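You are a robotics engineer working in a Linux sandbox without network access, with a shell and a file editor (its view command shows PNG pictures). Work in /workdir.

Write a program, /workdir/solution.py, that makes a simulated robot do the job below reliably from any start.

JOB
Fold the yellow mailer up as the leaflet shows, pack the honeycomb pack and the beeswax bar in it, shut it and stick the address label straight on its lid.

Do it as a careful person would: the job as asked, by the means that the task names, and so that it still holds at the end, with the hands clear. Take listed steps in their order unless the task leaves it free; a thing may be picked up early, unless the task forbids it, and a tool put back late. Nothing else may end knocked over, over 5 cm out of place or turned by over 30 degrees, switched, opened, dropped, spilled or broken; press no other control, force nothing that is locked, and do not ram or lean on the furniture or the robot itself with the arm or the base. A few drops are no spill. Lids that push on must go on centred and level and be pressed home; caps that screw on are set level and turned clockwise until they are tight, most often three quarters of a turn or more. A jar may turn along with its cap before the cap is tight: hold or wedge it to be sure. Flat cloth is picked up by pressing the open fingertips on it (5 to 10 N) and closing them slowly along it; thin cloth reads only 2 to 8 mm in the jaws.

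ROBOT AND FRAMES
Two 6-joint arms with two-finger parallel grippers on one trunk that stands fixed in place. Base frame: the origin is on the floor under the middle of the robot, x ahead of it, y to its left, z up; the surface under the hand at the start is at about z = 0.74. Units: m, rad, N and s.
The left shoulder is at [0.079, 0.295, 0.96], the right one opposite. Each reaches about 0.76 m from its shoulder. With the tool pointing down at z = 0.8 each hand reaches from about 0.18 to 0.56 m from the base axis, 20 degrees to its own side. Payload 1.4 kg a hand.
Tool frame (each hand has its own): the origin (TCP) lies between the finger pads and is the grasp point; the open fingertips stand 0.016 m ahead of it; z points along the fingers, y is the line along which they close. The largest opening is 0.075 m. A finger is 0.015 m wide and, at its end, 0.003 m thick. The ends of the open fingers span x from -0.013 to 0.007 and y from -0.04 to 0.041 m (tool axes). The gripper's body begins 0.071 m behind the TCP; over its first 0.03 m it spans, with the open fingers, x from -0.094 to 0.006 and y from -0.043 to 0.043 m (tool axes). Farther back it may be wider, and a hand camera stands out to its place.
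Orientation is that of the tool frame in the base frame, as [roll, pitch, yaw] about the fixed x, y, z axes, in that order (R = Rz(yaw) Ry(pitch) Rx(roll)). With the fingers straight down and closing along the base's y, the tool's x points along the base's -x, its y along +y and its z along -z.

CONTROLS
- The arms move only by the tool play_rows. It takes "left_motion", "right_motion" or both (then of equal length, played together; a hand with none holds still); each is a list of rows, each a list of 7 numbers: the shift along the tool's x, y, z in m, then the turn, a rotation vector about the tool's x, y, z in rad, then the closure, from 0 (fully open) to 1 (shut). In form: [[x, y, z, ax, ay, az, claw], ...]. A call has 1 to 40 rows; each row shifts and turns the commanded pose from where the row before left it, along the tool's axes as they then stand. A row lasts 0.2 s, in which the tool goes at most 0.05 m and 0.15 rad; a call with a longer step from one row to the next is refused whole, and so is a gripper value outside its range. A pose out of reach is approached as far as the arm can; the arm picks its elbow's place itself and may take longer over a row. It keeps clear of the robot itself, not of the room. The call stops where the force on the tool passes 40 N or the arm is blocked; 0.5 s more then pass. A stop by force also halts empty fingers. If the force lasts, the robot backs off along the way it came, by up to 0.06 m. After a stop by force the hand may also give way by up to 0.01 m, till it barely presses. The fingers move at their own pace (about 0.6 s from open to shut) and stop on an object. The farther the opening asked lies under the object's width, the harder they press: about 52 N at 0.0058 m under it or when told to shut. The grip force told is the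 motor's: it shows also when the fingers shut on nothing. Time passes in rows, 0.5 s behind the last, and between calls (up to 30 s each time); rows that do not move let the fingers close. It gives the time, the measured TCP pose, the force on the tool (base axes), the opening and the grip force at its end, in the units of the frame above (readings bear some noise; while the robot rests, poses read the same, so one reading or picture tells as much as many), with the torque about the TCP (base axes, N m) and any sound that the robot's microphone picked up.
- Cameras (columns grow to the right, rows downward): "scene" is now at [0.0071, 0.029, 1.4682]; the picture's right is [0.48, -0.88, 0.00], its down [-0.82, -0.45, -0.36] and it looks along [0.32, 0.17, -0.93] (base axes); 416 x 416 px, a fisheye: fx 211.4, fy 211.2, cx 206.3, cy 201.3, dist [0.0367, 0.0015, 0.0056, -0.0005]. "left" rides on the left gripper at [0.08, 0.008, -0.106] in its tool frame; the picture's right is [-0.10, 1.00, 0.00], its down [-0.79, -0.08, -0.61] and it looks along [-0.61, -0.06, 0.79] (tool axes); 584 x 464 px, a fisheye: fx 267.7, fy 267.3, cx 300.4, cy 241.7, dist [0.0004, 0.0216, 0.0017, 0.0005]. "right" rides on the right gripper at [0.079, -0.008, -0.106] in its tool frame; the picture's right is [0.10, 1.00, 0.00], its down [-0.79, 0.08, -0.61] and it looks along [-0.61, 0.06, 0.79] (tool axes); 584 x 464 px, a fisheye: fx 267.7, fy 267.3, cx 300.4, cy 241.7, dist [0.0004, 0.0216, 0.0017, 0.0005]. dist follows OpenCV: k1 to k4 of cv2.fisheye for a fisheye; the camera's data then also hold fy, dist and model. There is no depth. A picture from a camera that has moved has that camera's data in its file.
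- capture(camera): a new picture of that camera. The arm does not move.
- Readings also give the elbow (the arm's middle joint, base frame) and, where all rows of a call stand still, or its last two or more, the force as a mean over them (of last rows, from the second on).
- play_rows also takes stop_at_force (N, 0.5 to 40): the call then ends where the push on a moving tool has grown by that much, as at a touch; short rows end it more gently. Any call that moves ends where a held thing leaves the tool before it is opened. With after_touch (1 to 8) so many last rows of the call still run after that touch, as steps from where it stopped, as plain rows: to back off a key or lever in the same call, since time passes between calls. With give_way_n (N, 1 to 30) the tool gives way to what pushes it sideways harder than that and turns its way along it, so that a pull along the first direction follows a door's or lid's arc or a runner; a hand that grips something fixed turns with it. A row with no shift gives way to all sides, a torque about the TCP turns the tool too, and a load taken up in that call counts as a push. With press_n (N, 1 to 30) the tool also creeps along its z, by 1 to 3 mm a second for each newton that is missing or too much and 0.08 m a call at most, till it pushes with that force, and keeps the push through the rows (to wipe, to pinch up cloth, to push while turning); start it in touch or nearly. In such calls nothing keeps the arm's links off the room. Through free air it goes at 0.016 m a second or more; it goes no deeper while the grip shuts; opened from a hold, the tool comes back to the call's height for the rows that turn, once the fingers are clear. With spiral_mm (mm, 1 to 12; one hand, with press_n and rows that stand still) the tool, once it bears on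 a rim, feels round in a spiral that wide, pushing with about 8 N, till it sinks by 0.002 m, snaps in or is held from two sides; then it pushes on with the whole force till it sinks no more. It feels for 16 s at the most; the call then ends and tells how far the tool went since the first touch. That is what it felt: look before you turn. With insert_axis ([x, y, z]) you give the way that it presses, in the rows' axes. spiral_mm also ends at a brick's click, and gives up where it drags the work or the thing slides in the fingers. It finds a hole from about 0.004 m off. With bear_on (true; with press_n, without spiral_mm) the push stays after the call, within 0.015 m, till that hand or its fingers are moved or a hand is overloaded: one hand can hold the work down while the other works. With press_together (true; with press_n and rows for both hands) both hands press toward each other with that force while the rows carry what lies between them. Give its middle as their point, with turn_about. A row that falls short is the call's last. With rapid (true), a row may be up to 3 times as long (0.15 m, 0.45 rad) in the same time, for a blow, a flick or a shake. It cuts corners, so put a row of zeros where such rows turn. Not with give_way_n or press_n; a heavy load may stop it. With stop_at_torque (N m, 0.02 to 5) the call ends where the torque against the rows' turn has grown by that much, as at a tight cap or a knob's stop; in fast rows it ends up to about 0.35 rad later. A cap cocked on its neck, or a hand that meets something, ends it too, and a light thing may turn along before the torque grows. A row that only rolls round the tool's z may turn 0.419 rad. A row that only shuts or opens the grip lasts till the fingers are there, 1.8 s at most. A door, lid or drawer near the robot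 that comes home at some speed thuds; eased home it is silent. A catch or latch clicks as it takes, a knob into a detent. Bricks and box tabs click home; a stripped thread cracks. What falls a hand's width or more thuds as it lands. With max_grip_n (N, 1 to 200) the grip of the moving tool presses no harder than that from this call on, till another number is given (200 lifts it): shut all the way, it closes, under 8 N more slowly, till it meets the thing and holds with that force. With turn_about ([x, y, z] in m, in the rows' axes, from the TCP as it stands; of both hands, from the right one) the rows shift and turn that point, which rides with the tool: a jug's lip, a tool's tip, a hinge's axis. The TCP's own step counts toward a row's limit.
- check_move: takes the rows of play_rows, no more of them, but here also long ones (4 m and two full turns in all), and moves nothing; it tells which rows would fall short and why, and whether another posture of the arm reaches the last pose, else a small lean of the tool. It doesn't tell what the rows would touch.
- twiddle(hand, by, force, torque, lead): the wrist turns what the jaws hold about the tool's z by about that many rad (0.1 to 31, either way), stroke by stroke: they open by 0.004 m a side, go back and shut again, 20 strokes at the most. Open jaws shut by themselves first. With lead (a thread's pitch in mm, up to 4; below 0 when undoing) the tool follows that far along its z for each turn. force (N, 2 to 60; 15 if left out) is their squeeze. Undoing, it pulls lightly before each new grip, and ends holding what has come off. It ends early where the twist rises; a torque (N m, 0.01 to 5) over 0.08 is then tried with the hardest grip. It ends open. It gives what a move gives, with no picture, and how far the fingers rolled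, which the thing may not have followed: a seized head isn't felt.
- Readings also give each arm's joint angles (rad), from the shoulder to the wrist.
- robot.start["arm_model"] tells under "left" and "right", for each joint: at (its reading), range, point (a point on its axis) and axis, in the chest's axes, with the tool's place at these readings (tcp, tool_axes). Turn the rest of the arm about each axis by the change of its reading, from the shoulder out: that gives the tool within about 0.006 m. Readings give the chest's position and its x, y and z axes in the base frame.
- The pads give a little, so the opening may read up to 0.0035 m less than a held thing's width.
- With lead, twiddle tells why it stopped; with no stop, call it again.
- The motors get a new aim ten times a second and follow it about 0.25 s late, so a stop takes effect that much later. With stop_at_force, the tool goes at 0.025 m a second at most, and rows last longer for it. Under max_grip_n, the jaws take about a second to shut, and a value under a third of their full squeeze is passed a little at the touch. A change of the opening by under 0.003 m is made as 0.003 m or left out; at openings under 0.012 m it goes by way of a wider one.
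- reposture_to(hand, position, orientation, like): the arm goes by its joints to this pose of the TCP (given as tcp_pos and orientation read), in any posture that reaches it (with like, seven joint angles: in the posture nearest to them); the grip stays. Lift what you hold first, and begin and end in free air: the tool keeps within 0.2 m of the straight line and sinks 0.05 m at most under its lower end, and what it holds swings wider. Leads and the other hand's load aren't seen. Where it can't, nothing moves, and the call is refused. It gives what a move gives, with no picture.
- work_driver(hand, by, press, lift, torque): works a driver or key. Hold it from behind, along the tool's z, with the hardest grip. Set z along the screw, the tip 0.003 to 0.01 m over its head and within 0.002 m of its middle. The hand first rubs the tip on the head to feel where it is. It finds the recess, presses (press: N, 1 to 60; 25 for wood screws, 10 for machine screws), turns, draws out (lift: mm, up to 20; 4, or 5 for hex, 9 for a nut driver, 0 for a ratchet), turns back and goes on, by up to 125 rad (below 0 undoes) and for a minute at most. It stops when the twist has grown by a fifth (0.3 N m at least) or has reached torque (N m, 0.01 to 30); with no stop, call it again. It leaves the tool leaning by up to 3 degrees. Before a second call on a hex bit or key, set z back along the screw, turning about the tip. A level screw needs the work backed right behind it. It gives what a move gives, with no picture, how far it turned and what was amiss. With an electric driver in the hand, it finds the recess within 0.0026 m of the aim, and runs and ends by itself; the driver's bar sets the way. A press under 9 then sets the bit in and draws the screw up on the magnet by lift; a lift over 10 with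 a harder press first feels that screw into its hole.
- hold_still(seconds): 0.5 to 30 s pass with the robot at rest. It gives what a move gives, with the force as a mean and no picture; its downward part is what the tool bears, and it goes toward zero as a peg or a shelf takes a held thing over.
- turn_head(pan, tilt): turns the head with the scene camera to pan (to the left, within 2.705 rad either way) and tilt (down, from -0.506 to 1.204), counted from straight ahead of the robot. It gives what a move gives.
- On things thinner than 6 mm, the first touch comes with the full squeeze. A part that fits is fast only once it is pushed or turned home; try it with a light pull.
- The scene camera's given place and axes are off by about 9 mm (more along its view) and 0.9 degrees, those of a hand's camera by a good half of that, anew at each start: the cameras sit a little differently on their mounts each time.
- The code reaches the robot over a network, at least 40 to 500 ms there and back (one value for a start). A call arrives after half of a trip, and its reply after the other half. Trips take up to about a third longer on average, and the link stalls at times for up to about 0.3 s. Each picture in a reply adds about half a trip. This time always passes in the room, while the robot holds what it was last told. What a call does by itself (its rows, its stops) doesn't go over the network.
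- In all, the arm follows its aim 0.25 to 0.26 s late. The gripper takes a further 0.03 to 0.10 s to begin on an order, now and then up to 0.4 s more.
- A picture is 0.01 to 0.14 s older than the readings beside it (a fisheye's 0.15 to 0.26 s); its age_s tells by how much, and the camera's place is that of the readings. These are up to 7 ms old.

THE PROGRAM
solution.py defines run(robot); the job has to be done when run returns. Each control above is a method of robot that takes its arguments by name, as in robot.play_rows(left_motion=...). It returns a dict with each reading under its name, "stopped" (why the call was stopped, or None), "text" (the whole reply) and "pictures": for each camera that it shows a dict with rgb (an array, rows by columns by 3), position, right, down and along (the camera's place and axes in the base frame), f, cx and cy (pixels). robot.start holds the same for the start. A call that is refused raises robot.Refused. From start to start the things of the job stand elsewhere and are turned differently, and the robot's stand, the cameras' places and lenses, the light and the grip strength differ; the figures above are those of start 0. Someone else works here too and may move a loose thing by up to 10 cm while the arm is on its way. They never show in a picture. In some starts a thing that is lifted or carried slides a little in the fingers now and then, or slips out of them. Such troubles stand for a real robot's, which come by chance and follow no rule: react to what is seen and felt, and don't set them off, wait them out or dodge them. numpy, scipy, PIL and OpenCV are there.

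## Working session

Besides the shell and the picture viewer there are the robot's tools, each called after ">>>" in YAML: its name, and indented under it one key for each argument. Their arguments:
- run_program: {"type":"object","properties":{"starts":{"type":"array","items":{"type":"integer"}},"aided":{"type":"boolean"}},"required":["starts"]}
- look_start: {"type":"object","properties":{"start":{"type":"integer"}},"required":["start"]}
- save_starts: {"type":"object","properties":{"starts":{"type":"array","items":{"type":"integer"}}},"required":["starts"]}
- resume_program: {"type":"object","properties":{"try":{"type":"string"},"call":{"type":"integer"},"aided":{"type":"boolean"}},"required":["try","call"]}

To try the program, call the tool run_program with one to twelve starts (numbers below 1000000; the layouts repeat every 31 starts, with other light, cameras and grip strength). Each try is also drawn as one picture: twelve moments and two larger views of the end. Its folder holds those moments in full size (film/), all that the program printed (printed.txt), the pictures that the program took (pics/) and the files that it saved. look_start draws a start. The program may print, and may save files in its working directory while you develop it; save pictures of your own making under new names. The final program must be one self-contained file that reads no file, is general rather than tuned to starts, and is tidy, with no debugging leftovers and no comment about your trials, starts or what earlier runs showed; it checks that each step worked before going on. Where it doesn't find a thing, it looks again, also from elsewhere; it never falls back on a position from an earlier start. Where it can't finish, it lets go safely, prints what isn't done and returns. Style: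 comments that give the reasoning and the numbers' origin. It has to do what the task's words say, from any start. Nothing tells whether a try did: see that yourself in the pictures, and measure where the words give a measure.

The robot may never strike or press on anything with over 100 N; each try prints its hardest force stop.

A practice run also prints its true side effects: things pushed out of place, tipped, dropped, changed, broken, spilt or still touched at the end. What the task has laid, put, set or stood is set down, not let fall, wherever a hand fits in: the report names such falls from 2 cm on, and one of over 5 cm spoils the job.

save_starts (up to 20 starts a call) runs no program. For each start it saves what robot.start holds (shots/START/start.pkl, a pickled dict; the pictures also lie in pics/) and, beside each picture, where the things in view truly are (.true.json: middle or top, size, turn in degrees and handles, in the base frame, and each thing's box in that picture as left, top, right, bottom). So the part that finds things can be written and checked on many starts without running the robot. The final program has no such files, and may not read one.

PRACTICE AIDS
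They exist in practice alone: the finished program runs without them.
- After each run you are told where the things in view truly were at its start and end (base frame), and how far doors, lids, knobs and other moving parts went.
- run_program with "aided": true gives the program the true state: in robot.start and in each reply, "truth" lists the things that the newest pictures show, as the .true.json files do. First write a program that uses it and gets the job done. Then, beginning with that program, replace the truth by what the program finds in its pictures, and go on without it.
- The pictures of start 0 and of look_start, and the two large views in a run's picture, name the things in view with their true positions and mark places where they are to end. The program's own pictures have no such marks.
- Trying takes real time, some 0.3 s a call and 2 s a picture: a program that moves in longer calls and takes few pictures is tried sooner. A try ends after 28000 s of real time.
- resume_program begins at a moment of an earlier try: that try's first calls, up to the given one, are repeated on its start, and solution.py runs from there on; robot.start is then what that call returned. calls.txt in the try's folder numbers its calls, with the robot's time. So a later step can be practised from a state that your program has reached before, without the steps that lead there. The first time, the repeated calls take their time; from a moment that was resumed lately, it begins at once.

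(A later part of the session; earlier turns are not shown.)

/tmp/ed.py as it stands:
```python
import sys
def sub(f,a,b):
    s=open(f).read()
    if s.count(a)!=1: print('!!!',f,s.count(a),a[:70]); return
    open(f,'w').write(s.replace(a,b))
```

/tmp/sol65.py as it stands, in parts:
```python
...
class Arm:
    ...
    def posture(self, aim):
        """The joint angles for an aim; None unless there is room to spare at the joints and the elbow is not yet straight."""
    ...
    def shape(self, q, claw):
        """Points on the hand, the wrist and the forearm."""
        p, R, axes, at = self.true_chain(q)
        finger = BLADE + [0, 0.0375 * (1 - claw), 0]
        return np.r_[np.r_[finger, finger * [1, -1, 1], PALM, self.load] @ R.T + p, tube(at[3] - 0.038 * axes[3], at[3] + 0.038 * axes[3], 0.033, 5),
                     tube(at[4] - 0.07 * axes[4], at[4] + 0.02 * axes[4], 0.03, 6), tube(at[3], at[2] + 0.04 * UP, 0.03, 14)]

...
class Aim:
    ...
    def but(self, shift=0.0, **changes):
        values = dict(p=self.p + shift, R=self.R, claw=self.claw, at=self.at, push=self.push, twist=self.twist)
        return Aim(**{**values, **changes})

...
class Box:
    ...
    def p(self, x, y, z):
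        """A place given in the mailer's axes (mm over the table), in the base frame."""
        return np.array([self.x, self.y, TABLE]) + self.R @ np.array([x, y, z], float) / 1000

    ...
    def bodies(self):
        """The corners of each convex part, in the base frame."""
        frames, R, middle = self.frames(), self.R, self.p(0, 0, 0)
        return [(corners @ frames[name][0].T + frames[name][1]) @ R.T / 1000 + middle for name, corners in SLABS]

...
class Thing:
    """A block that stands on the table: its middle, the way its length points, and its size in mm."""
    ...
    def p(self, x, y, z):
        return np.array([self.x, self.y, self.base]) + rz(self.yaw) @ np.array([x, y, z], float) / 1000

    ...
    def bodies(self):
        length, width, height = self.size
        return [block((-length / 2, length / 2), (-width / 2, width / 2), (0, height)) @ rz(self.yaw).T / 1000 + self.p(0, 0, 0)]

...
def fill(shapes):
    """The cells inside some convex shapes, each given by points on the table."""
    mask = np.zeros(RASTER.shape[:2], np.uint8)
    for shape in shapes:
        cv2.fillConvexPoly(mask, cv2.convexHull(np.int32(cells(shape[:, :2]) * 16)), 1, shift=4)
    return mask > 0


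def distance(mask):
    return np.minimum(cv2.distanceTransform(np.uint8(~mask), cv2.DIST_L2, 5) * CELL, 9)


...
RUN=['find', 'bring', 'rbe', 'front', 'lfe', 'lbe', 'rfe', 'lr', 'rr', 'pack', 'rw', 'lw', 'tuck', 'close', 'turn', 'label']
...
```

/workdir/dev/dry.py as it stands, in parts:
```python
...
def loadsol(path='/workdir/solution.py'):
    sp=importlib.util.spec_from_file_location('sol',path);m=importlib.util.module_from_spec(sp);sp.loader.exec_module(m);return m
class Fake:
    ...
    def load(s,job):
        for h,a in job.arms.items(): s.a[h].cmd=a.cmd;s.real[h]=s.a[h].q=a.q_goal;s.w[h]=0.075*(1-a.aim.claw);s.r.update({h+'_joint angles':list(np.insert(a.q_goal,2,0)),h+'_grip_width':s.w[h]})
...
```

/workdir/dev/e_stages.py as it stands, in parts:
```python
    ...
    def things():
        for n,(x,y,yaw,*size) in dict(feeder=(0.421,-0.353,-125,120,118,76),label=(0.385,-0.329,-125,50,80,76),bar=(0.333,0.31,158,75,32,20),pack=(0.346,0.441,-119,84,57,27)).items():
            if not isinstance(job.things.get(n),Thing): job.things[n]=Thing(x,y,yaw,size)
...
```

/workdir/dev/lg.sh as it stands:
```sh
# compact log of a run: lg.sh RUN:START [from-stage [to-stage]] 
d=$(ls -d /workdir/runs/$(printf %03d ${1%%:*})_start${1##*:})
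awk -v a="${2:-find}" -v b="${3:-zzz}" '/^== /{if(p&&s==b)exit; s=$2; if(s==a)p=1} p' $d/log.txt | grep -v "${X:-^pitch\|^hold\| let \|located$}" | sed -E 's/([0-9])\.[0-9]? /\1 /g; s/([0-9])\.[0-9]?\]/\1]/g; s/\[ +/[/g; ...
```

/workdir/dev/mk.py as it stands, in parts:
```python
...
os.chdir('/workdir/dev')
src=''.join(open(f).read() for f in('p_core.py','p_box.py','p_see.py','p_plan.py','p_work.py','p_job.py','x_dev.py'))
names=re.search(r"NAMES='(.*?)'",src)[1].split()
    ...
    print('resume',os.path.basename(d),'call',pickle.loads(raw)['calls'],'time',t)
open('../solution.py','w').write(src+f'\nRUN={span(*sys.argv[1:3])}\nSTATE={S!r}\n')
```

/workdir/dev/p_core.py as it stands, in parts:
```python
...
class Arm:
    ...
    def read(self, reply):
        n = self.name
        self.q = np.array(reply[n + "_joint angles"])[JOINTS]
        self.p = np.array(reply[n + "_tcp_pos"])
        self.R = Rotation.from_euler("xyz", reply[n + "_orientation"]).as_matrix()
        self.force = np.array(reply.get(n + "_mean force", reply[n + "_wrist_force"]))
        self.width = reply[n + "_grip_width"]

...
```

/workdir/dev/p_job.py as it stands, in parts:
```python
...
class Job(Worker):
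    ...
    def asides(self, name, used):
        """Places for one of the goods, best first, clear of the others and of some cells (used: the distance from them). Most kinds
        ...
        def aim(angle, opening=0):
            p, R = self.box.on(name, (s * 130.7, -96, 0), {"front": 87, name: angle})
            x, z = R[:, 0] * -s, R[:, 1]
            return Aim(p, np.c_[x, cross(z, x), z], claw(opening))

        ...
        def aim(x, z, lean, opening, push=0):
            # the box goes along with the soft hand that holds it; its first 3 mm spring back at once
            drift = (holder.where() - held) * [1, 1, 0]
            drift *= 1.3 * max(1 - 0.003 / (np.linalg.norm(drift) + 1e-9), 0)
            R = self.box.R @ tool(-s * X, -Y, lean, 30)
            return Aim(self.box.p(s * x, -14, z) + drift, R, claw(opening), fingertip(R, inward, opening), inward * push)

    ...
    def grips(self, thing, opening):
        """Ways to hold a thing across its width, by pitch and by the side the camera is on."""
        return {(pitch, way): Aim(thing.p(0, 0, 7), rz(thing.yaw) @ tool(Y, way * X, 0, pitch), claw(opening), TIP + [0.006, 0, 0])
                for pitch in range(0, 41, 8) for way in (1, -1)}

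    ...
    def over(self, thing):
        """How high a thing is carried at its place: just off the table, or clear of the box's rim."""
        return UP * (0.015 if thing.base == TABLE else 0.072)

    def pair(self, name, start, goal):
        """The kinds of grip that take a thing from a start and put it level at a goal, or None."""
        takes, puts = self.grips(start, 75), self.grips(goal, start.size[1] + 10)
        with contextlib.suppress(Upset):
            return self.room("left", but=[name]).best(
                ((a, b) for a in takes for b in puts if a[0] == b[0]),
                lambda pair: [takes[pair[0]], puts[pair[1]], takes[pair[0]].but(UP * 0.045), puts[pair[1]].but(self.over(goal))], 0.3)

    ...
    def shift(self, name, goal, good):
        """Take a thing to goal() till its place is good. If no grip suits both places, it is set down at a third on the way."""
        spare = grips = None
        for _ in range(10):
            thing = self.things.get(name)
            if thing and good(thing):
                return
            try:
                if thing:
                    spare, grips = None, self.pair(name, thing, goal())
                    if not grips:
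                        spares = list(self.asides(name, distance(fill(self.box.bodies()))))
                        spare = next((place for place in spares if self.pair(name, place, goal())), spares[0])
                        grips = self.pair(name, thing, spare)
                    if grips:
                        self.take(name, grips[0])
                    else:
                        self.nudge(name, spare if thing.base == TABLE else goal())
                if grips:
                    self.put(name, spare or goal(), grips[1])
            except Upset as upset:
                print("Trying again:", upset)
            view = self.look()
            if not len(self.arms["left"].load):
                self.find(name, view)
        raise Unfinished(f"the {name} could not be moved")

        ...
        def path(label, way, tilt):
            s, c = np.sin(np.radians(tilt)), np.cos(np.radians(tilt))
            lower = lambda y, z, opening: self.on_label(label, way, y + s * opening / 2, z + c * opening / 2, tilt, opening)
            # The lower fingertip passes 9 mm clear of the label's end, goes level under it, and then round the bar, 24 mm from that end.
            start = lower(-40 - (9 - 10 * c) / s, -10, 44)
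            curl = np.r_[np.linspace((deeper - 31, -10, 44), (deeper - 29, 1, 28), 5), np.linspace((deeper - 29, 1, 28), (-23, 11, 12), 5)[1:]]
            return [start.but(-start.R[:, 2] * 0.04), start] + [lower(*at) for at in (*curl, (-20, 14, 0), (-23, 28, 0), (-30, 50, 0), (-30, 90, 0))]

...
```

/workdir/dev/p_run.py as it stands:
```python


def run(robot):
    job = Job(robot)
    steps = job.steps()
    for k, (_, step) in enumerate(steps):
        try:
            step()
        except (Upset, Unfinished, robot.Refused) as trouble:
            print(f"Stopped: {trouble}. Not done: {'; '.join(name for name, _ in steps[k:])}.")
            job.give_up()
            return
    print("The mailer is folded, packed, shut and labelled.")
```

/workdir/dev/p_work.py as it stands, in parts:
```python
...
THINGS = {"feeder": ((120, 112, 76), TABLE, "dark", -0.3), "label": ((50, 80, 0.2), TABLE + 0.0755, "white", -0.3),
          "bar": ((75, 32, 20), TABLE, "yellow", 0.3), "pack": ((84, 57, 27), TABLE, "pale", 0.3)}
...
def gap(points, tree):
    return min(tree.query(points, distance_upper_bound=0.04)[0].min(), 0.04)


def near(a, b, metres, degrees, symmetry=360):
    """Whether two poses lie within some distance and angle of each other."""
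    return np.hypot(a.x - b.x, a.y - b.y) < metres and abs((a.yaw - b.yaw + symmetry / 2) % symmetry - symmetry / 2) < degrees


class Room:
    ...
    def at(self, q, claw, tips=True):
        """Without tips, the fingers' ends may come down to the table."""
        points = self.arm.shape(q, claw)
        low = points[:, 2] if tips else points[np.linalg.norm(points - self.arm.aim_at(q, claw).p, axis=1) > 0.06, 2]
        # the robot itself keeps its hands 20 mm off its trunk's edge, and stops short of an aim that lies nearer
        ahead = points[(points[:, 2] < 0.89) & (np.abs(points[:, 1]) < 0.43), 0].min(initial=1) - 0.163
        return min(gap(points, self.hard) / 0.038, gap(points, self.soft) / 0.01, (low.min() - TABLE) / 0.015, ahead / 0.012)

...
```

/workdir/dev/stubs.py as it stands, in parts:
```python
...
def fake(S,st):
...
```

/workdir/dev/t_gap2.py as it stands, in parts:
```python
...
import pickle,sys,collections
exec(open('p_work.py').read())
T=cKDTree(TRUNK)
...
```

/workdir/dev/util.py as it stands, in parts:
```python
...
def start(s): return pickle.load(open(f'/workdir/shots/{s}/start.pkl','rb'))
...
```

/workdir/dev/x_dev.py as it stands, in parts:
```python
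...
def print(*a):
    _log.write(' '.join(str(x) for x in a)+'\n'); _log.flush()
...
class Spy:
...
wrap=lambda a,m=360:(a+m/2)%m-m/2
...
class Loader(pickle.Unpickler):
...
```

```bash
cd /workdir/dev; cat p_see.py; cat dry3.py
```

```text
# A raster over the table, on which pictures and shapes are compared: rows run along x, columns along y.
CELL = 0.0025
CORNER = np.array([0.05, -0.85])
RASTER = np.stack(np.meshgrid(np.arange(400), np.arange(680), indexing="ij"), -1) * CELL + CORNER


def cells(xy):
    """Column and row of places on the table."""
    return ((xy - CORNER) / CELL)[..., ::-1]


def fill(shapes):
    """The cells inside some convex shapes, each given by points on the table."""
    mask = np.zeros(RASTER.shape[:2], np.uint8)
    for shape in shapes:
        cv2.fillConvexPoly(mask, cv2.convexHull(np.int32(cells(shape[:, :2]) * 16)), 1, shift=4)
    return mask > 0


def distance(mask):
    return np.minimum(cv2.distanceTransform(np.uint8(~mask), cv2.DIST_L2, 5) * CELL, 9)


def grown(mask, by):
    return distance(mask) <= by


def warmth(rgb):
    return (rgb[..., 0] - rgb[..., 2]) / (rgb.sum(-1) + 30)


class View:
    """A picture and the true place of its camera. Things are found by their outlines against the blue table."""

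    def __init__(self, picture, p, R):
        self.lens, self.p, self.R = picture, p, R
        rgb = cv2.GaussianBlur(picture["rgb"].astype(np.float32), (0, 0), 0.7)
        # The bluest pixels are the table's; giving it one colour takes the camera's cast and brightness out.
        # The warmth is then -0.13 for the table, -0.05 to 0 for grey and white, and 0.22 for yellow.
        warm = warmth(rgb)
        rgb *= [105, 130, 160] / np.median(rgb[warm < np.percentile(warm, 2) + 0.03], axis=0)
        warm, light = warmth(rgb), rgb.mean(-1)
        # Only white is bright in all three colours. A closing takes out the label's print, which would pass for its edge.
        self.warm, self.paper = warm, cv2.morphologyEx(rgb.min(-1), cv2.MORPH_CLOSE, cv2.getStructuringElement(cv2.MORPH_ELLIPSE, (7, 7)))
        table, yellow = (warm < -0.085) & (light < 190), warm > 0.1
        kinds = {"yellow": (yellow, table), "pale": (~table & (light > 105), table), "dark": (~table & ~yellow & (light < 125), table),
                 "white": (self.paper > 165, self.paper < 155)}
        # 1 where a pixel has the colour of that kind of thing, -1 where it has that of its background
        self.signs = {kind: np.float32(inside) - outside for kind, (inside, outside) in kinds.items()}
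        # Inside the box all is yellow, but the goods are some 40 levels brighter than the shade right beside them.
        self.signs["bright"] = np.clip((light - cv2.GaussianBlur(light, (0, 0), 3.5)) / 15, -1, 1)
        self.maps = {}

    def project(self, points):
        d = (points - self.p) @ self.R
        r = np.hypot(d[..., 0], d[..., 1]) + 1e-9
        angle = np.arctan2(r, d[..., 2])
        scale = angle * np.polyval([*self.lens["dist"][::-1], 1], angle ** 2) / r
        return d[..., :2] * scale[..., None] * [self.lens["f"], self.lens["fy"]] + [self.lens["cx"], self.lens["cy"]]

    def shadow(self, points):
        """Where the rays through some points meet the table."""
        d = points - self.p
        return self.p[:2] + d[..., :2] * (TABLE - self.p[2]) / np.minimum(d[..., 2:], -0.01)

    def pixels(self, image, uv):
        return cv2.remap(image, np.float32(uv), None, cv2.INTER_LINEAR)

    def map(self, kind):
        if kind not in self.maps:
            self.maps[kind] = self.pixels(self.signs[kind], self.project(np.dstack([RASTER, np.full(RASTER.shape[:2], TABLE)])))
        return self.maps[kind]

    def covers(self, *things):
        """The cells of the raster that some things hide from this camera."""
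        return fill(self.shadow(body) for thing in things for body in thing.bodies())

    def agreement(self, box):
        """The area of yellow less that of the table within the mailer's silhouette, in square cm."""
        return self.map("yellow")[self.covers(box)].sum() * CELL ** 2 * 1e4

    def misses(self, thing):
        """How much of the table shows well inside a thing's silhouette, in square cm. Hands in the way do not count."""
        return np.sum(self.map("yellow")[~grown(~self.covers(thing), 0.008)] < -0.5) * CELL ** 2 * 1e4

    def match(self, thing, kind, reach, turns, blind=False, instead=-1):
        """Slide and turn a thing's silhouette to where it is filled and has background all round: the thing there, and a score up to 1.
        The blind cells count as background instead (-1), or not at all (0)."""
        pad = int(reach / CELL)
        signs = np.pad(np.where(blind, np.float32(instead), self.map(kind)), pad)
        best = (-1, thing)
        for turn in turns:
            inside = self.covers(thing.at(thing.x, thing.y, thing.yaw + turn))
            if not inside.any():
                continue
            near = grown(inside, 0.012)
            col, row, width, height = cv2.boundingRect(np.uint8(near))
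            template = (inside / inside.sum() - (near & ~inside) / (near & ~inside).sum())[row:row + height, col:col + width]
            scores = cv2.matchTemplate(signs[row:row + height + 2 * pad, col:col + width + 2 * pad], np.float32(template / 2), cv2.TM_CCORR)
            _, score, _, (dy, dx) = cv2.minMaxLoc(scores)
            if score > best[0]:
                best = (score, thing.at(thing.x + (dx - pad) * CELL, thing.y + (dy - pad) * CELL, thing.yaw + turn))
        return best[1], best[0]

    def outline(self, bodies):
        """Points on the silhouette of some convex bodies, as mixtures of their corners, and the outward normals in the picture."""
        corners = np.vstack(bodies)
        flat, uv = self.shadow(corners), self.project(corners)
        firsts = np.cumsum([0] + [len(body) for body in bodies])
        hulls = [a + cv2.convexHull(np.float32(flat[a:b] * 1000), returnPoints=False)[:, 0] for a, b in zip(firsts, firsts[1:])]
        tail, head = np.concatenate(hulls), np.concatenate([np.roll(hull, -1) for hull in hulls])
        side = (flat[head] - flat[tail]) @ [[0, -1], [1, 0]]
        side /= np.linalg.norm(side, axis=1, keepdims=True) + 1e-12
        counts = np.minimum(np.linalg.norm(uv[head] - uv[tail], axis=1) // 3, 30).astype(int)
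        edge = np.repeat(np.arange(len(tail)), counts)
        mix = np.zeros((len(edge), len(corners)))
        mix[range(len(edge)), head[edge]] = along = np.concatenate([(np.arange(n) + 0.5) / max(n, 1) for n in counts])
        mix[range(len(edge)), tail[edge]] = 1 - along
        points = mix @ corners
        # a point counts where no other body lies within three pixels of it
        beyond = self.shadow(points) + side[edge] * 3 * np.linalg.norm(points - self.p, axis=1, keepdims=True) / self.lens["f"]
        outside = beyond @ side.T > np.sum(flat[tail] * side, 1)
        free = np.logical_or.reduceat(outside, np.cumsum([0] + [len(hull) for hull in hulls[:-1]]), axis=1).all(1)
        at = self.project(points)
        normal = (self.project(points + 1e-3 * (corners[head] - corners[tail])[edge]) - at) @ [[0, 1], [-1, 0]]
        return mix[free], at[free], (normal / np.linalg.norm(normal, axis=1, keepdims=True))[free]

    def edges(self, at, normal, kind, radius):
        """Along each normal, how far off the step from the thing's colour to its background lies, and whether there is one."""
        steps = np.arange(-radius - 3, radius + 3.1, 0.5)
        uv = at[:, None] + steps[:, None] * normal[:, None]
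        # shade and shadows change the warmth little; only the white label is better told by its brightness
        value, sign = self.pixels(self.paper if kind == "white" else self.warm, uv), self.pixels(self.signs[kind], uv)
        slope = (value[:, 4:-8] - value[:, 8:-4]) * (1 - 0.5 * np.abs(steps[6:-6]) / radius)
        slope *= (sign[:, 1:-11] > 0.5) & (sign[:, 11:-1] < -0.5)
        k = slope.argmax(1)
        window = value[np.arange(len(k))[:, None], k[:, None] + np.arange(13)]
        # the edge lies where a sharp step would hold the same amount of the thing's colour
        share = (window - window[:, -1:]) / np.maximum(window[:, :1] - window[:, -1:], 1e-6)
        return steps[k] + (np.clip(share, 0, 1).sum(1) - 0.5) / 2, slope.max(1) > 0

    def fit(self, make, spread, kind, radii):
        """Fit the bodies make(x) to the picture, with x expected about 0 within spread. Gives x, its information
        matrix, and the part of the outline that was found where the fit puts it."""
        spread = np.r_[spread, 0.5]
        x, H, found = np.zeros(len(spread)), np.eye(len(spread)), 0.0
        for radius in radii:
            mix, at, normal = self.outline(make(x[:-1] * spread[:-1]))
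            if len(at) == 0:
                break
            off, seen = self.edges(at, normal, kind, radius)
            # the last unknown is a bias in pixels, by which blur and shading move all edges outward
            J = [np.sum((self.project(mix @ np.vstack(make(((x + dx) * spread)[:-1]))) - at) * normal, 1) / 0.01 for dx in np.eye(len(x))[:-1] * 0.01]
            J = np.c_[np.transpose(J), np.full(len(at), spread[-1])][seen]
            off, step = off[seen] - x[-1] * spread[-1], np.zeros(len(x))
            for scale in np.geomspace(radius, max(radius / 6, 0.6), 6):
                weight = 1 / (1 + ((off - J @ step) / scale) ** 2) ** 2
                H = J.T @ (J * weight[:, None]) + np.eye(len(x))
                step = np.linalg.solve(H, J.T @ (off * weight) - x)
            x, found = x + step, np.sum(np.abs(off - J @ step) < 1.5) / len(at)
        return (x * spread)[:-1], np.linalg.inv((np.linalg.inv(H) * np.outer(spread, spread))[:-1, :-1]), found

    def refine(self, thing, kind, loose=None, radii=(5, 3, 2)):
        """The thing's place by its edges. loose: the creases that are fitted too, with the doubt about each in degrees."""
        loose = loose or {}
        moved = lambda x: thing.at(thing.x + x[0], thing.y + x[1], thing.yaw + x[2], **{n: thing.angles[n] + d for n, d in zip(loose, x[3:])})
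        x, _, found = self.fit(lambda x: moved(x).bodies(), [0.01, 0.01, 8, *loose.values()], kind, radii)
        return moved(x), found


class Eyes:
    """Takes pictures, and learns from the flat blank where the cameras and the hands truly are."""

    # The errors to expect. Of an arm: joint offsets, turn and shift of its foot, turn and shift of its camera.
    ARM = np.repeat([0.03, 0.02, 0.003, 0.008, 0.004], [6, 3, 3, 3, 3])
    HEAD = np.array([0.012, 0.012, 0.012, 0.006, 0.006, 0.009])
    # what that leaves unexplained in one picture: sag and play of the joints
    PLAY = np.repeat([0.002, 0.0007], 3)

    def __init__(self, rig):
        self.rig = rig
        self.head = np.zeros(6)
        self.blanks, self.sights = [], []

    def place(self, camera, picture, q, err):
        """The camera's true place and axes, for given errors."""
        p, R = np.array(picture["position"]), Rotation.from_matrix(np.c_[picture["right"], picture["down"], picture["along"]]).as_matrix()
        if camera == "scene":
            return p + R @ err[3:], R @ rot(err[:3])
        arm = self.rig.arms[camera]
        (p0, R0), (p1, R1) = arm.chain(q)[:2], arm.true_chain(q, err)[:2]
        return p1 + R1 @ (R0.T @ (p - p0) + err[15:]), R1 @ rot(err[12:15]) @ R0.T @ R

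    def view(self, camera="scene"):
        picture, arm = self.rig.robot.capture(camera=camera)["pictures"][camera], self.rig.arms.get(camera)
        q = arm.exact_q() if arm else None
        view = View(picture, *self.place(camera, picture, q, arm.err if arm else self.head))
        view.source = (camera, picture, q)
        return view

    def sight(self, view):
        """Note where a camera stands as told by the newest blank's outline. Tells whether the blank was seen well."""
        blank = self.blanks[-1]
        seen, _ = view.match(blank, "yellow", 0.04, range(-9, 10, 3))
        bodies = seen.bodies()
        # to turn and shift the camera is to move the blank the other way
        x, H, found = view.fit(lambda x: [(body - view.p - x[3:]) @ rot(x[:3]) + view.p for body in bodies],
                               np.repeat([0.04, 0.012], 3), "yellow", (20, 12, 7, 4, 2, 2))
        good = found > 0.3
        if good:
            weights = np.linalg.cholesky(np.linalg.inv(np.linalg.inv(H) * 4 + np.diag(self.PLAY ** 2))).T
            self.sights.append((view.source, len(self.blanks) - 1, seen, view.p + x[3:], rot(x[:3]) @ view.R, weights))
        return good

    def calibrate(self):
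        """The errors of both arms and the head's camera, and the blank's places, that explain all sights best."""
        spread = np.r_[self.ARM, self.ARM, self.HEAD, [0.03, 0.03, 3] * len(self.blanks)]
        start = np.r_[np.zeros(42), np.ravel([(b.x, b.y, b.yaw) for b in self.blanks])]

        def misfit(x):
            v = start + x * spread
            errors, out = dict(left=v[:18], right=v[18:36], scene=v[36:42]), [x]
            for (camera, picture, q), k, seen, p, R, weights in self.sights:
                blank = Box(*v[42 + 3 * k:45 + 3 * k])
                p1, R1 = self.place(camera, picture, q, errors[camera])
                out.append(weights @ np.r_[rotvec(seen.R @ blank.R.T @ R1 @ R.T), seen.p(*blank.local(p1)) - p])
            return np.concatenate(out)

        # the problem is nearly linear, so one Jacobian serves; reweighting keeps a bad sight from pulling
        x = (np.r_[self.rig.arms["left"].err, self.rig.arms["right"].err, self.head, start[42:]] - start) / spread
        off = misfit(x)
        J = np.transpose([(misfit(x + dx) - off) / 0.01 for dx in np.eye(len(x)) * 0.01])
        for turn in range(8):
            weight = np.r_[np.ones(len(x)), np.repeat(1 / (1 + np.mean(off[len(x):].reshape(-1, 6) ** 2, 1) * (turn > 1) / 4), 6)]
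            x = x - np.linalg.solve(J.T @ (J * weight[:, None]), J.T @ (off * weight))
            off = misfit(x)
        v = start + x * spread
        self.rig.arms["left"].err, self.rig.arms["right"].err, self.head = v[:18], v[18:36], v[36:42]
        self.blanks = [Box(*pose) for pose in v[42:].reshape(-1, 3)]
        self.res = off[len(v):].reshape(-1, 6)  # dev
"""dry3.py RUN:START [TO]: whole job kinematically, from the survey view of a run; looks are stubbed"""
from stubs import *
S=loadsol();r,st=sys.argv[1].split(':');d=f'/workdir/runs/{int(r):03d}_start{st}';f=fake(S,st)
P=pickle.load(open(d+'/plan.pkl','rb'));view=S.View(P['lens'],P['p'],P['R']);view.source=('scene',None,None)
job=S.Job(S.Spy(f));S.Dev.job=job;S.Eyes.view=lambda s,*a:view;S.Job.calibrate=lambda s,n:None;job.survey();stub(S,f)
for name,(_,g) in list(zip(S.NAMES,job.steps()))[1:]:
    job.tag=name;S.print('==',name);g()
    if sys.argv[2:]==[name]: break
finish(S,job,f)
```

```bash
cd /workdir/dev; cat > t_pack.py <<'E'
"""t_pack.py RUN:START : room of the put grips at the slot"""
from stubs import *
S=loadsol()
for arg in sys.argv[1:]:
    r,st=arg.split(':');d=f'/workdir/runs/{int(r):03d}_start{st}';f=fake(S,st)
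    raw=pickle.load(open(d+'/state_pack.pkl','rb'));L=S.Loader(io.BytesIO(zlib.decompress(raw['data'])));L.robot=S.Spy(f);job=L.load()['job']
    arm=job.arms['left'];b=job.box
    print(arg,'box',round(b.x,3),round(b.y,3),round(b.yaw,1))
    for name,xs in(('pack',(29,-29)),('bar',(-40,40))):
      for x in xs:
        goal=S.Thing(*b.p(x,4,0)[:2],b.yaw+90,S.THINGS[name][0],S.FLOOR)
        room=job.room('left',but=[name]);o=[]
        for k,a in job.grips(goal,goal.size[1]+10).items():
            v=[]
            for aim in(a,a.but(job.over(goal))):
                q=arm.posture(aim)
                if q is None: v.append('-');continue
                P=arm.shape(q,aim.claw);ahead=P[(P[:,2]<0.89)&(np.abs(P[:,1])<0.43),0].min(initial=1)-0.163
                v.append(f'{room.at(q,aim.claw,False):.2f}')
            if v!=['-','-']: o.append(f'{k}:{"/".join(v)}')
        print(' ',name,x,*o)
E
python3 t_pack.py 68:128 68:124 68:147; grep -h "^grip" ../runs/06[5-8]*/log.txt | sort | uniq -c; grep -l topped ../runs/068*/log.txt; grep -c "spoilt" ../runs/068*/log.txt
```

```text
68:128 box 0.394 0.06 -89.7
  pack 29 (0, -1):0.06/0.04 (8, -1):0.07/0.09 (16, -1):0.05/0.04 (24, -1):0.12/0.07 (32, -1):0.10/0.12 (40, -1):0.82/1.05
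  pack -29 (0, -1):0.06/0.04 (8, -1):0.07/0.09 (16, -1):0.05/0.04 (24, -1):0.12/0.10 (32, -1):0.10/0.11 (40, -1):0.80/1.05
  bar -40 (0, -1):0.05/0.06 (8, -1):0.03/0.07 (16, -1):0.05/0.03 (24, -1):0.08/0.10 (32, -1):0.14/0.12 (40, -1):0.92/1.05
  bar 40 (0, -1):0.05/0.06 (8, -1):0.04/0.12 (16, -1):0.05/0.09 (24, -1):0.12/0.07 (32, -1):0.16/0.10 (40, -1):0.95/1.05
68:124 box 0.405 0.059 -90.5
  pack 29 (0, -1):0.06/0.04 (8, -1):0.07/0.09 (16, -1):0.05/0.04 (24, -1):0.12/0.07 (32, -1):0.10/0.12 (40, -1):0.82/1.05
  pack -29 (0, -1):0.06/0.04 (8, -1):0.07/0.09 (16, -1):0.05/0.04 (24, -1):0.12/0.10 (32, -1):0.10/0.11 (40, -1):0.80/1.05
  bar -40 (0, -1):0.05/0.06 (8, -1):0.03/0.07 (16, -1):0.05/0.03 (24, -1):0.08/0.10 (32, -1):0.14/0.12 (40, -1):0.92/1.05
  bar 40 (0, -1):0.06/0.06 (8, -1):0.04/0.12 (16, -1):0.05/0.09 (24, -1):0.12/0.07 (32, -1):0.16/0.10 (40, -1):0.95/1.05
68:147 box 0.406 0.067 -90.5
  pack 29 (0, -1):0.06/0.04 (8, -1):0.07/0.09 (16, -1):0.05/0.04 (24, -1):0.12/0.07 (32, -1):0.10/0.12 (40, -1):0.82/1.05
  pack -29 (0, -1):0.06/0.04 (8, -1):0.07/0.09 (16, -1):0.05/0.04 (24, -1):0.12/0.10 (32, -1):0.10/0.11 (40, -1):0.80/1.05
  bar -40 (0, -1):0.05/0.06 (8, -1):0.03/0.07 (16, -1):0.05/0.03 (24, -1):0.08/0.10 (32, -1):0.14/0.12 (40, -1):0.92/1.05
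  bar 40 (0, -1):0.05/0.06 (8, -1):0.04/0.12 (16, -1):0.05/0.09 (24, -1):0.12/0.07 (32, -1):0.16/0.10 (40, -1):0.95/1.05
     27 grip (0, -1)
     14 grip (0, 1)
      1 grip (24, 1)
      1 grip (32, -1)
     58 grip (40, -1)
     39 grip (40, 1)
      1 grip (8, 1)
../runs/068_start124/log.txt
../runs/068_start128/log.txt
../runs/068_start137/log.txt
../runs/068_start149/log.txt
../runs/068_start124/log.txt:0
../runs/068_start127/log.txt:0
../runs/068_start128/log.txt:3
../runs/068_start130/log.txt:0
../runs/068_start132/log.txt:3
../runs/068_start137/log.txt:0
../runs/068_start141/log.txt:3
../runs/068_start143/log.txt:3
../runs/068_start144/log.txt:3
../runs/068_start147/log.txt:3
../runs/068_start149/log.txt:0
../runs/068_start151/log.txt:0
```

```bash
cd /workdir/dev; cat > t_pack2.py <<'E'
from stubs import *
S=loadsol()
r,st=sys.argv[1].split(':');d=f'/workdir/runs/{int(r):03d}_start{st}';f=fake(S,st)
raw=pickle.load(open(d+'/state_pack.pkl','rb'));L=S.Loader(io.BytesIO(zlib.decompress(raw['data'])));L.robot=S.Spy(f);job=L.load()['job']
arm=job.arms['left'];b=job.box;name='pack'
print({n:(round(t.x,3),round(t.y,3),round(t.yaw)) for n,t in job.things.items()})
room=job.room('left',but=[name])
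def ev(t,pitches=(40,)):
    o=[]
    for k,a in job.grips(t,75).items():
        if k[0] not in pitches: continue
        v=[]
        for aim in(a,a.but(S.UP*0.045)):
            q=arm.posture(aim)
            if q is None: v.append('-');continue
            P=arm.shape(q,aim.claw);ahead=P[(P[:,2]<0.89)&(np.abs(P[:,1])<0.43),0].min(initial=1)-0.163
            v.append(f'[{S.gap(P,room.hard)/0.038:.1f} {S.gap(P,room.soft)/0.01:.1f} {ahead/0.012:.1f}]')
        o.append(f'{k}:{"/".join(v)}')
    return o
print(ev(job.things[name]))
for t in job.asides(name,S.distance(S.fill(b.bodies()))): print(round(t.x,3),round(t.y,3),round(t.yaw),*ev(t))
import matplotlib
E
python3 t_pack2.py 68:128 2>&1 | head -30
```

```text
{'feeder': (np.float64(0.454), np.float64(-0.401), 107), 'label': (np.float64(0.41), np.float64(-0.415), 107), 'bar': (np.float64(0.441), np.float64(0.284), 154), 'pack': (np.float64(0.296), np.float64(0.272), 1)}
['(40, 1):-/-', '(40, -1):-/[0.1 0.4 -2.9]']
0.362 0.378 14 (40, 1):-/- (40, -1):[1.1 0.3 2.6]/[1.1 0.5 2.6]
0.36 0.408 20 (40, 1):-/- (40, -1):[1.1 0.2 2.6]/[1.1 0.1 2.6]
0.39 0.392 16 (40, 1):-/- (40, -1):[1.1 0.5 4.9]/[1.1 0.5 4.9]
0.42 0.395 15 (40, 1):-/- (40, -1):[1.1 1.7 7.4]/[1.1 2.4 7.4]
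0.388 0.422 21 (40, 1):-/- (40, -1):[1.1 0.2 4.9]/[1.1 0.4 4.9]
0.36 0.438 25 (40, 1):-/- (40, -1):[1.1 0.4 2.9]/[1.1 0.3 2.9]
0.45 0.39 13 (40, 1):-/- (40, -1):[1.1 3.3 9.8]/[1.1 4.0 9.8]
0.418 0.425 19 (40, 1):-/- (40, -1):[1.1 1.9 7.4]/[1.1 3.0 7.4]
0.388 0.452 25 (40, 1):-/- (40, -1):[1.1 1.5 5.2]/[1.1 1.4 5.2]
0.36 0.468 29 (40, 1):-/- (40, -1):[1.1 0.9 3.3]/[1.1 0.9 3.3]
0.478 0.378 11 (40, 1):-/- (40, -1):[1.1 3.3 12.1]/[1.1 4.0 12.1]
0.448 0.42 17 (40, 1):-/- (40, -1):[1.1 4.0 9.8]/[1.1 4.0 9.8]
0.42 0.455 23 (40, 1):-/- (40, -1):[1.1 3.2 7.8]/[1.1 4.0 7.8]
0.475 0.408 15 (40, 1):-/- (40, -1):[1.1 4.0 12.0]/[1.1 4.0 12.0]
0.45 0.45 21 (40, 1):-/- (40, -1):[1.1 4.0 10.2]/[1.1 4.0 10.2]
0.332 0.45 29 (40, 1):-/- (40, -1):[1.1 0.5 1.0]/[0.9 0.1 1.0]
Traceback (most recent call last):
  File "/workdir/dev/t_pack2.py", line 22, in <module>
    import matplotlib
ModuleNotFoundError: No module named 'matplotlib'
```

View /workdir/shots/4/pics/000_scene.png

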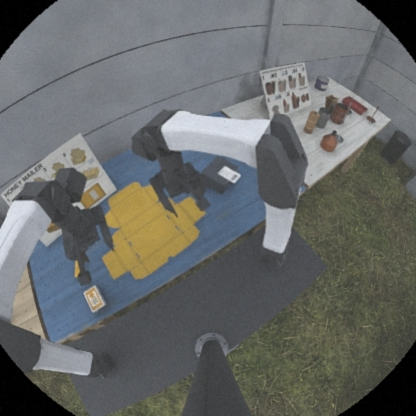

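```bash
cd /workdir/dev; mkdir -p old/68 && cp p_*.py x_dev.py old/68/; python3 - <<'E'
import sys; sys.path.insert(0,'/tmp')
from ed import sub
sub('p_job.py','''    def pair(self, name, start, goal):
        """The kinds of grip that take a thing from a start and put it level at a goal, or None."""''','''    def pair(self, name, start, goal, least=0.3):
        """The kinds of grip that take a thing from a start and put it level at a goal, or None if no two have that much room."""''')
sub('p_job.py','''puts[pair[1]].but(self.over(goal))], 0.3)''','''puts[pair[1]].but(self.over(goal))], least)''')
sub('p_job.py','''                        spares = list(self.asides(name, distance(fill(self.box.bodies()))))
                        spare = next((place for place in spares if self.pair(name, place, goal())), spares[0])''','''                        # it will lie some millimetres off that place, so the place should have room to spare
                        spares = [place for place in self.asides(name, distance(fill(self.box.bodies()))) if not near(place, thing, 0.02, 10, 180)]
                        spare = next((place for least in (0.7, 0.3) for place in spares if self.pair(name, place, goal(), least)), spares[0])''')
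E
for s in 128 132 141; do echo "--- $s"; W=170 ./lg.sh 68:$s lr rr | grep -n "spoilt\|shut\|wiped\|heard\|look\|states\|RETRY\|topped\|^==\| up " ; done
```

```text
--- 128
1:== lr 510 213 752
4: look (397,-53,-90) err(0.2,0.0,0.1) found0.76 moved(0,-0,-0)
8: look (397,-52,-90) err(0.0,0.0,0.5) found0.93 moved(-0,-0,-1)
10:170 up r:[95 67 46] lag[1 -2 -2] F[-1 4 3] w2 g51 back=29
12:177 up l:[-95 42 47] lag[-1 -2 -1] F[1 -2 10] w2 g52 back=59
14:184 up r:[96 20 34] lag[1 -2 -1] F[-0 -1 10] w2 g51 M(-2,-1,-0) back=89
15: look (396,-51,-90) err(0.9,0.1,-0.2) found0.70 moved(-2,-1,-0)
17: look (397,-51,-90) err(0.7,-0.0,-0.3) found0.70 moved(-1,-0,0)
23:193 shut l:[-94 -8 15] lag[0 5 5] F[-0 -1 8] w8 g51 Lt=72 Li=108
24:Trying a spoilt lock
25:194 shut l:[-93 -12 10] lag[1 2 2] F[2 2 4] w8 g51 Lt=78 Li=103
26:Trying a spoilt lock
27:195 shut l:[-93 -13 15] lag[1 0 -0] F[3 3 0] w8 g51
28:Trying a spoilt lock
29: states [5 52 -155 -247 -167 -92]
30: look (395,-52,-89) err(-1.0,0.6,-0.0) found0.96 moved(1,-1,1) Lt90/79 Li90/100
32:205 up r:[96 20 34] lag[1 -2 -1] F[1 -2 6] w2 g51
33: look (396,-50,-89) err(-1.1,0.7,-0.1) found0.75 moved(-1,-0,0) Lt90/79 Li90/100
34:206 topped r:[99 16 30] lag[2 -2 -1] F[-0 -1 6] w2 g51 back=88 Lt=80 Rbe=90
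36: look (397,-51,-89) err(-2.2,0.2,0.2) found0.78 moved(1,0,0) Lt90/80 Li90/100
38: >> heard: click, click
40:211 shut l:[-92 -15 12] lag[2 -1 2] F[3 -0 6] w8 g51 M(3,-1,1)
41:213 wiped l:[-93 -7 4] lag[0 6 0] F[1 -5 9] w9 g8 M(2,0,-0)
42: states [5 0 -356 -453 -350 -241]
43: look (396,-52,-88) err(-2.0,0.3,-0.3) found0.97 moved(3,-0,1) Lt90/81 Li90/99
45:== rr 691 295 1060
48: look (385,-0,-90) err(-0.4,0.5,0.0) found0.92 moved(5,5,-0) Lt90/81 Li90/99
51: look (385,0,-90) err(-0.6,0.9,0.0) found0.69 moved(0,-1,0) Lt90/81 Li90/99
58: look (385,-0,-90) err(0.1,1.2,-0.0) found0.91 moved(1,-1,-0) Lt90/81 Li90/99
61: look (385,0,-90) err(1.4,0.8,0.3) found0.56 moved(-0,-1,-0) Lt90/81 Li90/100
67:258 shut r:[96 -10 14] lag[1 4 4] F[-0 -1 11] w8 g50 M(-2,-0,-0) Lt=81 Rt=74 Ri=106
68: >> heard: click, click
69:260 wiped r:[97 -5 6] lag[2 8 2] F[1 -6 10] w9 g9 M(-2,-0,-0) Rt=80 Ri=100
70: states [5 0 -41 -123]
71: look (385,-0,-90) err(1.4,2.3,0.1) found0.89 moved(-1,-1,-0) Lt90/81 Li90/98 Rt90/80 Ri90/99
--- 132
1:== lr 639 263 977
4: look (404,126,-91) err(-0.8,0.1,-0.0) found0.77 moved(1,-0,0)
8: look (404,127,-91) err(-0.8,0.0,-0.3) found0.88 moved(1,0,0)
10:208 up r:[96 67 49] lag[1 -2 -0] F[-0 -3 12] w2 g56 back=29
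12:215 up l:[-94 46 50] lag[0 1 1] F[-1 -5 13] w2 g55 M(1,2,1) back=58
14:222 up r:[97 21 33] lag[2 -1 -1] F[-1 -2 7] w2 g56 M(1,2,0) back=88
15: look (407,126,-91) err(-1.1,-0.8,-0.3) found0.71 moved(1,3,0)
17: look (407,127,-90) err(-0.9,-0.4,-0.3) found0.72 moved(0,1,1)
23:231 shut l:[-94 -6 14] lag[0 7 4] F[-0 -3 9] w8 g56 M(1,2,0) Lt=72 Li=108
24: >> heard: click, click
25:233 wiped l:[-94 -1 6] lag[0 12 2] F[-1 -5 6] w9 g4 M(1,2,0) Lt=82 Li=99
26: states [5 0 -326 -403 -341 -237]
27: look (406,126,-89) err(-0.1,-0.1,-0.3) found0.86 moved(2,-0,2) Lt90/82
29:== rr 773 323 1207
32: look (405,230,-90) err(-0.7,-0.3,-0.1) found0.74 moved(5,5,0) Lt90/82
35: look (405,230,-90) err(0.1,-0.8,0.2) found0.61 moved(1,0,-0) Lt90/82
42: look (406,230,-90) err(-0.7,-0.4,0.1) found0.74 moved(-0,2,-0) Lt90/82
45: look (406,230,-90) err(-0.2,-0.4,0.1) found0.54 moved(1,1,-0)
51:280 shut r:[94 -8 17] lag[0 5 7] F[-4 2 7] w8 g56 Rt=74 Ri=107
52:Trying a spoilt lock
53:281 shut r:[93 -11 12] lag[-0 2 4] F[-5 3 2] w8 g56 Rt=77 Ri=103
54:Trying a spoilt lock
55:282 shut r:[94 -11 19] lag[-0 2 3] F[-4 2 2] w8 g56
56:Trying a spoilt lock
57: states [5 30 0 -105]
58: look (406,230,-90) err(-1.6,0.9,-0.1) found0.74 moved(0,1,0) Rt90/78 Ri90/101
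61: look (406,231,-90) err(-0.3,-0.9,-0.2) found0.55 moved(0,-1,-0) Rt90/78 Ri90/100
62: >> heard: click, click
65:296 shut r:[95 -13 11] lag[1 0 1] F[-5 2 0] w8 g56
66:298 wiped r:[98 -7 2] lag[4 6 -1] F[-0 -8 12] w9 g10 Rt=81
67: states [5 0 -32 -134]
68: look (406,231,-90) err(-1.5,0.9,-0.1) found0.73 moved(0,1,0) Rt90/81
--- 141
1:== lr 623 253 930
4: look (428,5,-90) err(-0.4,-1.0,-0.6) found0.67 moved(-0,1,0)
14: look (428,4,-90) err(-0.1,-0.7,-0.1) found0.89 moved(1,1,0)
16:210 up r:[94 69 48] lag[-0 -1 -1] F[-2 3 4] w1 g59 M(-2,1,1) back=30
18:217 up l:[-94 39 48] lag[0 -4 -0] F[0 -0 9] w1 g59 back=59
20:224 up r:[94 21 33] lag[-0 -1 -2] F[-0 1 5] w1 g59 M(-0,-0,1) back=89
21: look (427,5,-89) err(0.5,-0.8,-0.6) found0.73 moved(-0,-0,1)
23: look (427,5,-89) err(0.2,-0.6,-0.6) found0.72 moved(-0,1,1)
29:234 shut l:[-93 -10 17] lag[1 3 7] F[0 -1 13] w8 g59 M(2,1,1) Lt=74 Li=107
30: >> heard: click, click
31:236 wiped l:[-94 -4 7] lag[-0 9 3] F[-0 -3 6] w9 g5 M(2,1,1) Lt=82 Li=98
32: states [5 0 -342 -437 -310 -190]
33: look (426,2,-88) err(-0.8,-1.5,-0.3) found0.87 moved(2,-0,2)
35:== rr 784 326 1185
38: look (410,75,-90) err(0.4,-0.1,-0.1) found0.78 moved(5,4,0) Lt90/82
41: look (409,75,-90) err(-0.3,-0.1,-0.5) found0.63 moved(-0,-0,1) Lt90/82
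45: look (410,75,-90) err(0.7,0.3,0.0) found0.76 moved(0,0,0) Lt90/82
48: look (408,73,-89) err(0.3,0.3,-0.0) found0.47 moved(2,-1,1)
54:276 shut r:[94 -8 15] lag[-0 5 5] F[1 -1 9] w8 g59 Rfe=90 Rbe=90 Rt=70 Ri=110
55:Trying a spoilt lock
56:277 shut r:[94 -12 10] lag[-0 1 2] F[-2 2 3] w8 g59 Rt=68 Ri=112
57:Trying a spoilt lock
58:278 shut r:[94 -12 15] lag[-0 1 -1] F[-3 3 -0] w8 g59 Rt=72 Ri=108
59:Trying a spoilt lock
60: states [5 42 0 -88]
61: look (408,77,-88) err(2.3,2.2,-0.5) found0.83 moved(-5,-0,1) Rt90/75 Ri90/104
64: look (410,73,-88) err(5.2,-0.0,-0.3) found0.52 moved(2,-1,1) Rt90/75 Ri90/103
67:292 shut r:[92 -13 11] lag[-2 0 1] F[-3 0 4] w8 g59 M(-4,0,1)
68: >> heard: click, click
69:294 wiped r:[93 -6 2] lag[-1 7 -1] F[-0 -5 7] w9 g5 M(-4,0,1) Rt=82 Ri=99
70: states [5 0 -41 -129]
71: look (408,70,-88) err(2.2,1.5,-0.5) found0.84 moved(-2,-1,-0) Rt90/81
```

```bash
cd /workdir/dev; cat > final.py <<'E'
"""final.py : write the finished solution.py"""
import re,os,ast
os.chdir('/workdir/dev')
src=''.join(open(f).read() for f in('p_core.py','p_box.py','p_see.py','p_plan.py','p_work.py','p_job.py','p_run.py'))
out=[]
for l in src.split('\n'):
    if l.endswith('# dev'): continue
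    out.append(re.sub(r'#final ','',l))
src='\n'.join(out);tree=ast.parse(src)
open('../solution.py','w').write(src)
defs={}
for n in ast.walk(tree):
    if isinstance(n,(ast.FunctionDef,ast.ClassDef)): defs[n.name]=n.lineno
    elif isinstance(n,ast.Name) and isinstance(n.ctx,ast.Store): defs[n.id]=n.lineno
    elif isinstance(n,ast.Attribute) and isinstance(n.ctx,ast.Store): defs[n.attr]=n.lineno
    elif isinstance(n,ast.arg): defs[n.arg]=n.lineno
    elif isinstance(n,ast.alias): defs[n.name]=n.lineno
used={n.id for n in ast.walk(tree) if isinstance(n,ast.Name) and isinstance(n.ctx,ast.Load)}|{n.attr for n in ast.walk(tree) if isinstance(n,ast.Attribute) and isinstance(n.ctx,ast.Load)}
print('unused',{k:v for k,v in defs.items() if k not in used})
# locals that are set and never read
for f in ast.walk(tree):
    if isinstance(f,ast.FunctionDef):
        st={n.id for n in ast.walk(f) if isinstance(n,ast.Name) and isinstance(n.ctx,ast.Store)}|{a.arg for a in f.args.args}
        ld={n.id for n in ast.walk(f) if isinstance(n,ast.Name) and isinstance(n.ctx,ast.Load)}
        if st-ld-{'_','self'}: print(f.name,st-ld-{'_','self'})
import builtins
known=set(defs)|set(dir(builtins))|{'np','trouble','upset'}
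print('undefined',{n.id for n in ast.walk(tree) if isinstance(n,ast.Name)}-known)
print('self.* unset',{n.attr for n in ast.walk(tree) if isinstance(n,ast.Attribute) and isinstance(n.value,ast.Name) and n.value.id=='self'}-set(defs))
L=[len(l) for l in out];print(len(out),'lines; over',{k:sum(x>k for x in L) for k in(110,120,130,140,150)})
E
python3 final.py
```

```text
unused {'ry': 43, 'run': 2033, 'numpy': 7, '_': 2040}
row {'miss'}
undefined set()
self.* unset set()
2044 lines; over {110: 251, 120: 161, 130: 74, 140: 29, 150: 5}
```

```bash
cd /workdir/dev; mkdir -p old/68b && cp p_*.py old/68b/; cat > wrap.py <<'E'
"""wrap.py : re-flow comments and break long lines of the program's parts; the code stays the same"""
import tokenize,io,textwrap,ast,re,sys
W=120
def bare(src):
    t=ast.parse(src)
    for n in ast.walk(t):
        if isinstance(n,(ast.FunctionDef,ast.ClassDef,ast.Module)) and ast.get_docstring(n): n.body=n.body[1:] or [ast.Pass()]
    return ast.dump(t)
def once(src):
    L=src.split('\n');T=list(tokenize.generate_tokens(io.StringIO(src).readline))
    for i,l in enumerate(L):
        if len(l)<=W or l.endswith('# dev') or i in skip: continue
        ind=' '*(len(l)-len(l.lstrip()))
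        if l.lstrip().startswith('#'):
            j=i+1
            while L[j].startswith(ind+'# '): j+=1
            L[i:j]=textwrap.wrap(' '.join(x.strip()[2:] for x in L[i:j]),W,initial_indent=ind+'# ',subsequent_indent=ind+'# ',break_on_hyphens=False);return '\n'.join(L)
        doc=[t for t in T if t.type==tokenize.STRING and t.string.startswith('"""') and t.start[0]<=i+1<=t.end[0]]
        if doc:
            a,b=doc[0].start[0]-1,doc[0].end[0];ind=' '*doc[0].start[1]
            L[a:b]=textwrap.wrap(' '.join(x.strip() for x in L[a:b]),W,initial_indent=ind,subsequent_indent=ind,break_on_hyphens=False);return '\n'.join(L)
        st=[];C=[]
        for k,t in enumerate(T):
            if t.start[0]==i+1 and st and t.start[1]>len(ind):
                prev=T[k-1];col=st[-1][1]+1 if st[-1][0]==i+1 else len(ind) if len(st)==base else None
                pr=0 if t.string=='for' else 1 if t.string in('if','or','and') else 2 if prev.string==',' else 3 if t.string in '+-' and t.string and l[t.end[1]]==' ' else None
                if pr is not None and col and t.start[1]-1<=W and col+len(l)-t.start[1]<=W and t.start[1]-col>12:
                    C.append((len(st)+pr*.3+abs((t.start[1]-col)-(len(l)-t.start[1]))/150,t.start[1],col))
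            if t.start[0]<i+1 or t.start==(i+1,len(ind)): base=len(st)
            if t.type==tokenize.OP and t.string in '([{': st.append(t.start)
            elif t.type==tokenize.OP and t.string in ')]}': st.pop()
        if C:
            _,at,col=min(C);L[i:i+1]=[l[:at].rstrip(),' '*col+l[at:]];print(L[i]);print(L[i+1]);return '\n'.join(L)
        print('MANUAL',f,l.strip());skip.add(i)
for f in('p_core.py','p_box.py','p_see.py','p_plan.py','p_work.py','p_job.py','p_run.py'):
    src=old=open(f).read();skip=set()
    while (new:=once(src)): src=new
    assert bare(src)==bare(old),f
    if sys.argv[1:]==['w']: open(f,'w').write(src)
E
python3 wrap.py | grep -c .; python3 wrap.py | grep MANUAL
```

```text
202
MANUAL p_plan.py cost[..., k] = 1 + near ** 3 + 1000 * np.mean(look_up(free, points) <= 0, 2) + hanging ** 2 + far ** 2 + (look_up(goods, points).min(2) < 0.03)
MANUAL p_job.py return partial(arc, self.room(hand, beside=[], but=[name]).best(range(least, 51, 3), lambda pitch: [arc(pitch, *mark) for mark in marks]))
MANUAL p_job.py return self.room(side, beside=[], but=PANELS).best(range(0, 31, 3), lambda pitch: [self.on_ear(side, self.box.angles["back"], pitch, 30)])
MANUAL p_job.py turns = 1 if rest < 52 - self.least_pitch("right") else max(2, int(np.ceil(rest / (52 - max(map(self.least_pitch, HANDS))))))
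MANUAL p_job.py return thing.base == FLOOR and np.abs(x).max() < 84 and y.min() > -53 and not (alone and min(x.max(), -x.min()) > 10)
MANUAL p_job.py lambda place: [self.on_tuck(place, *at) for at in ((*self.resting(), 14), (40, 110), (69, 119))])
```

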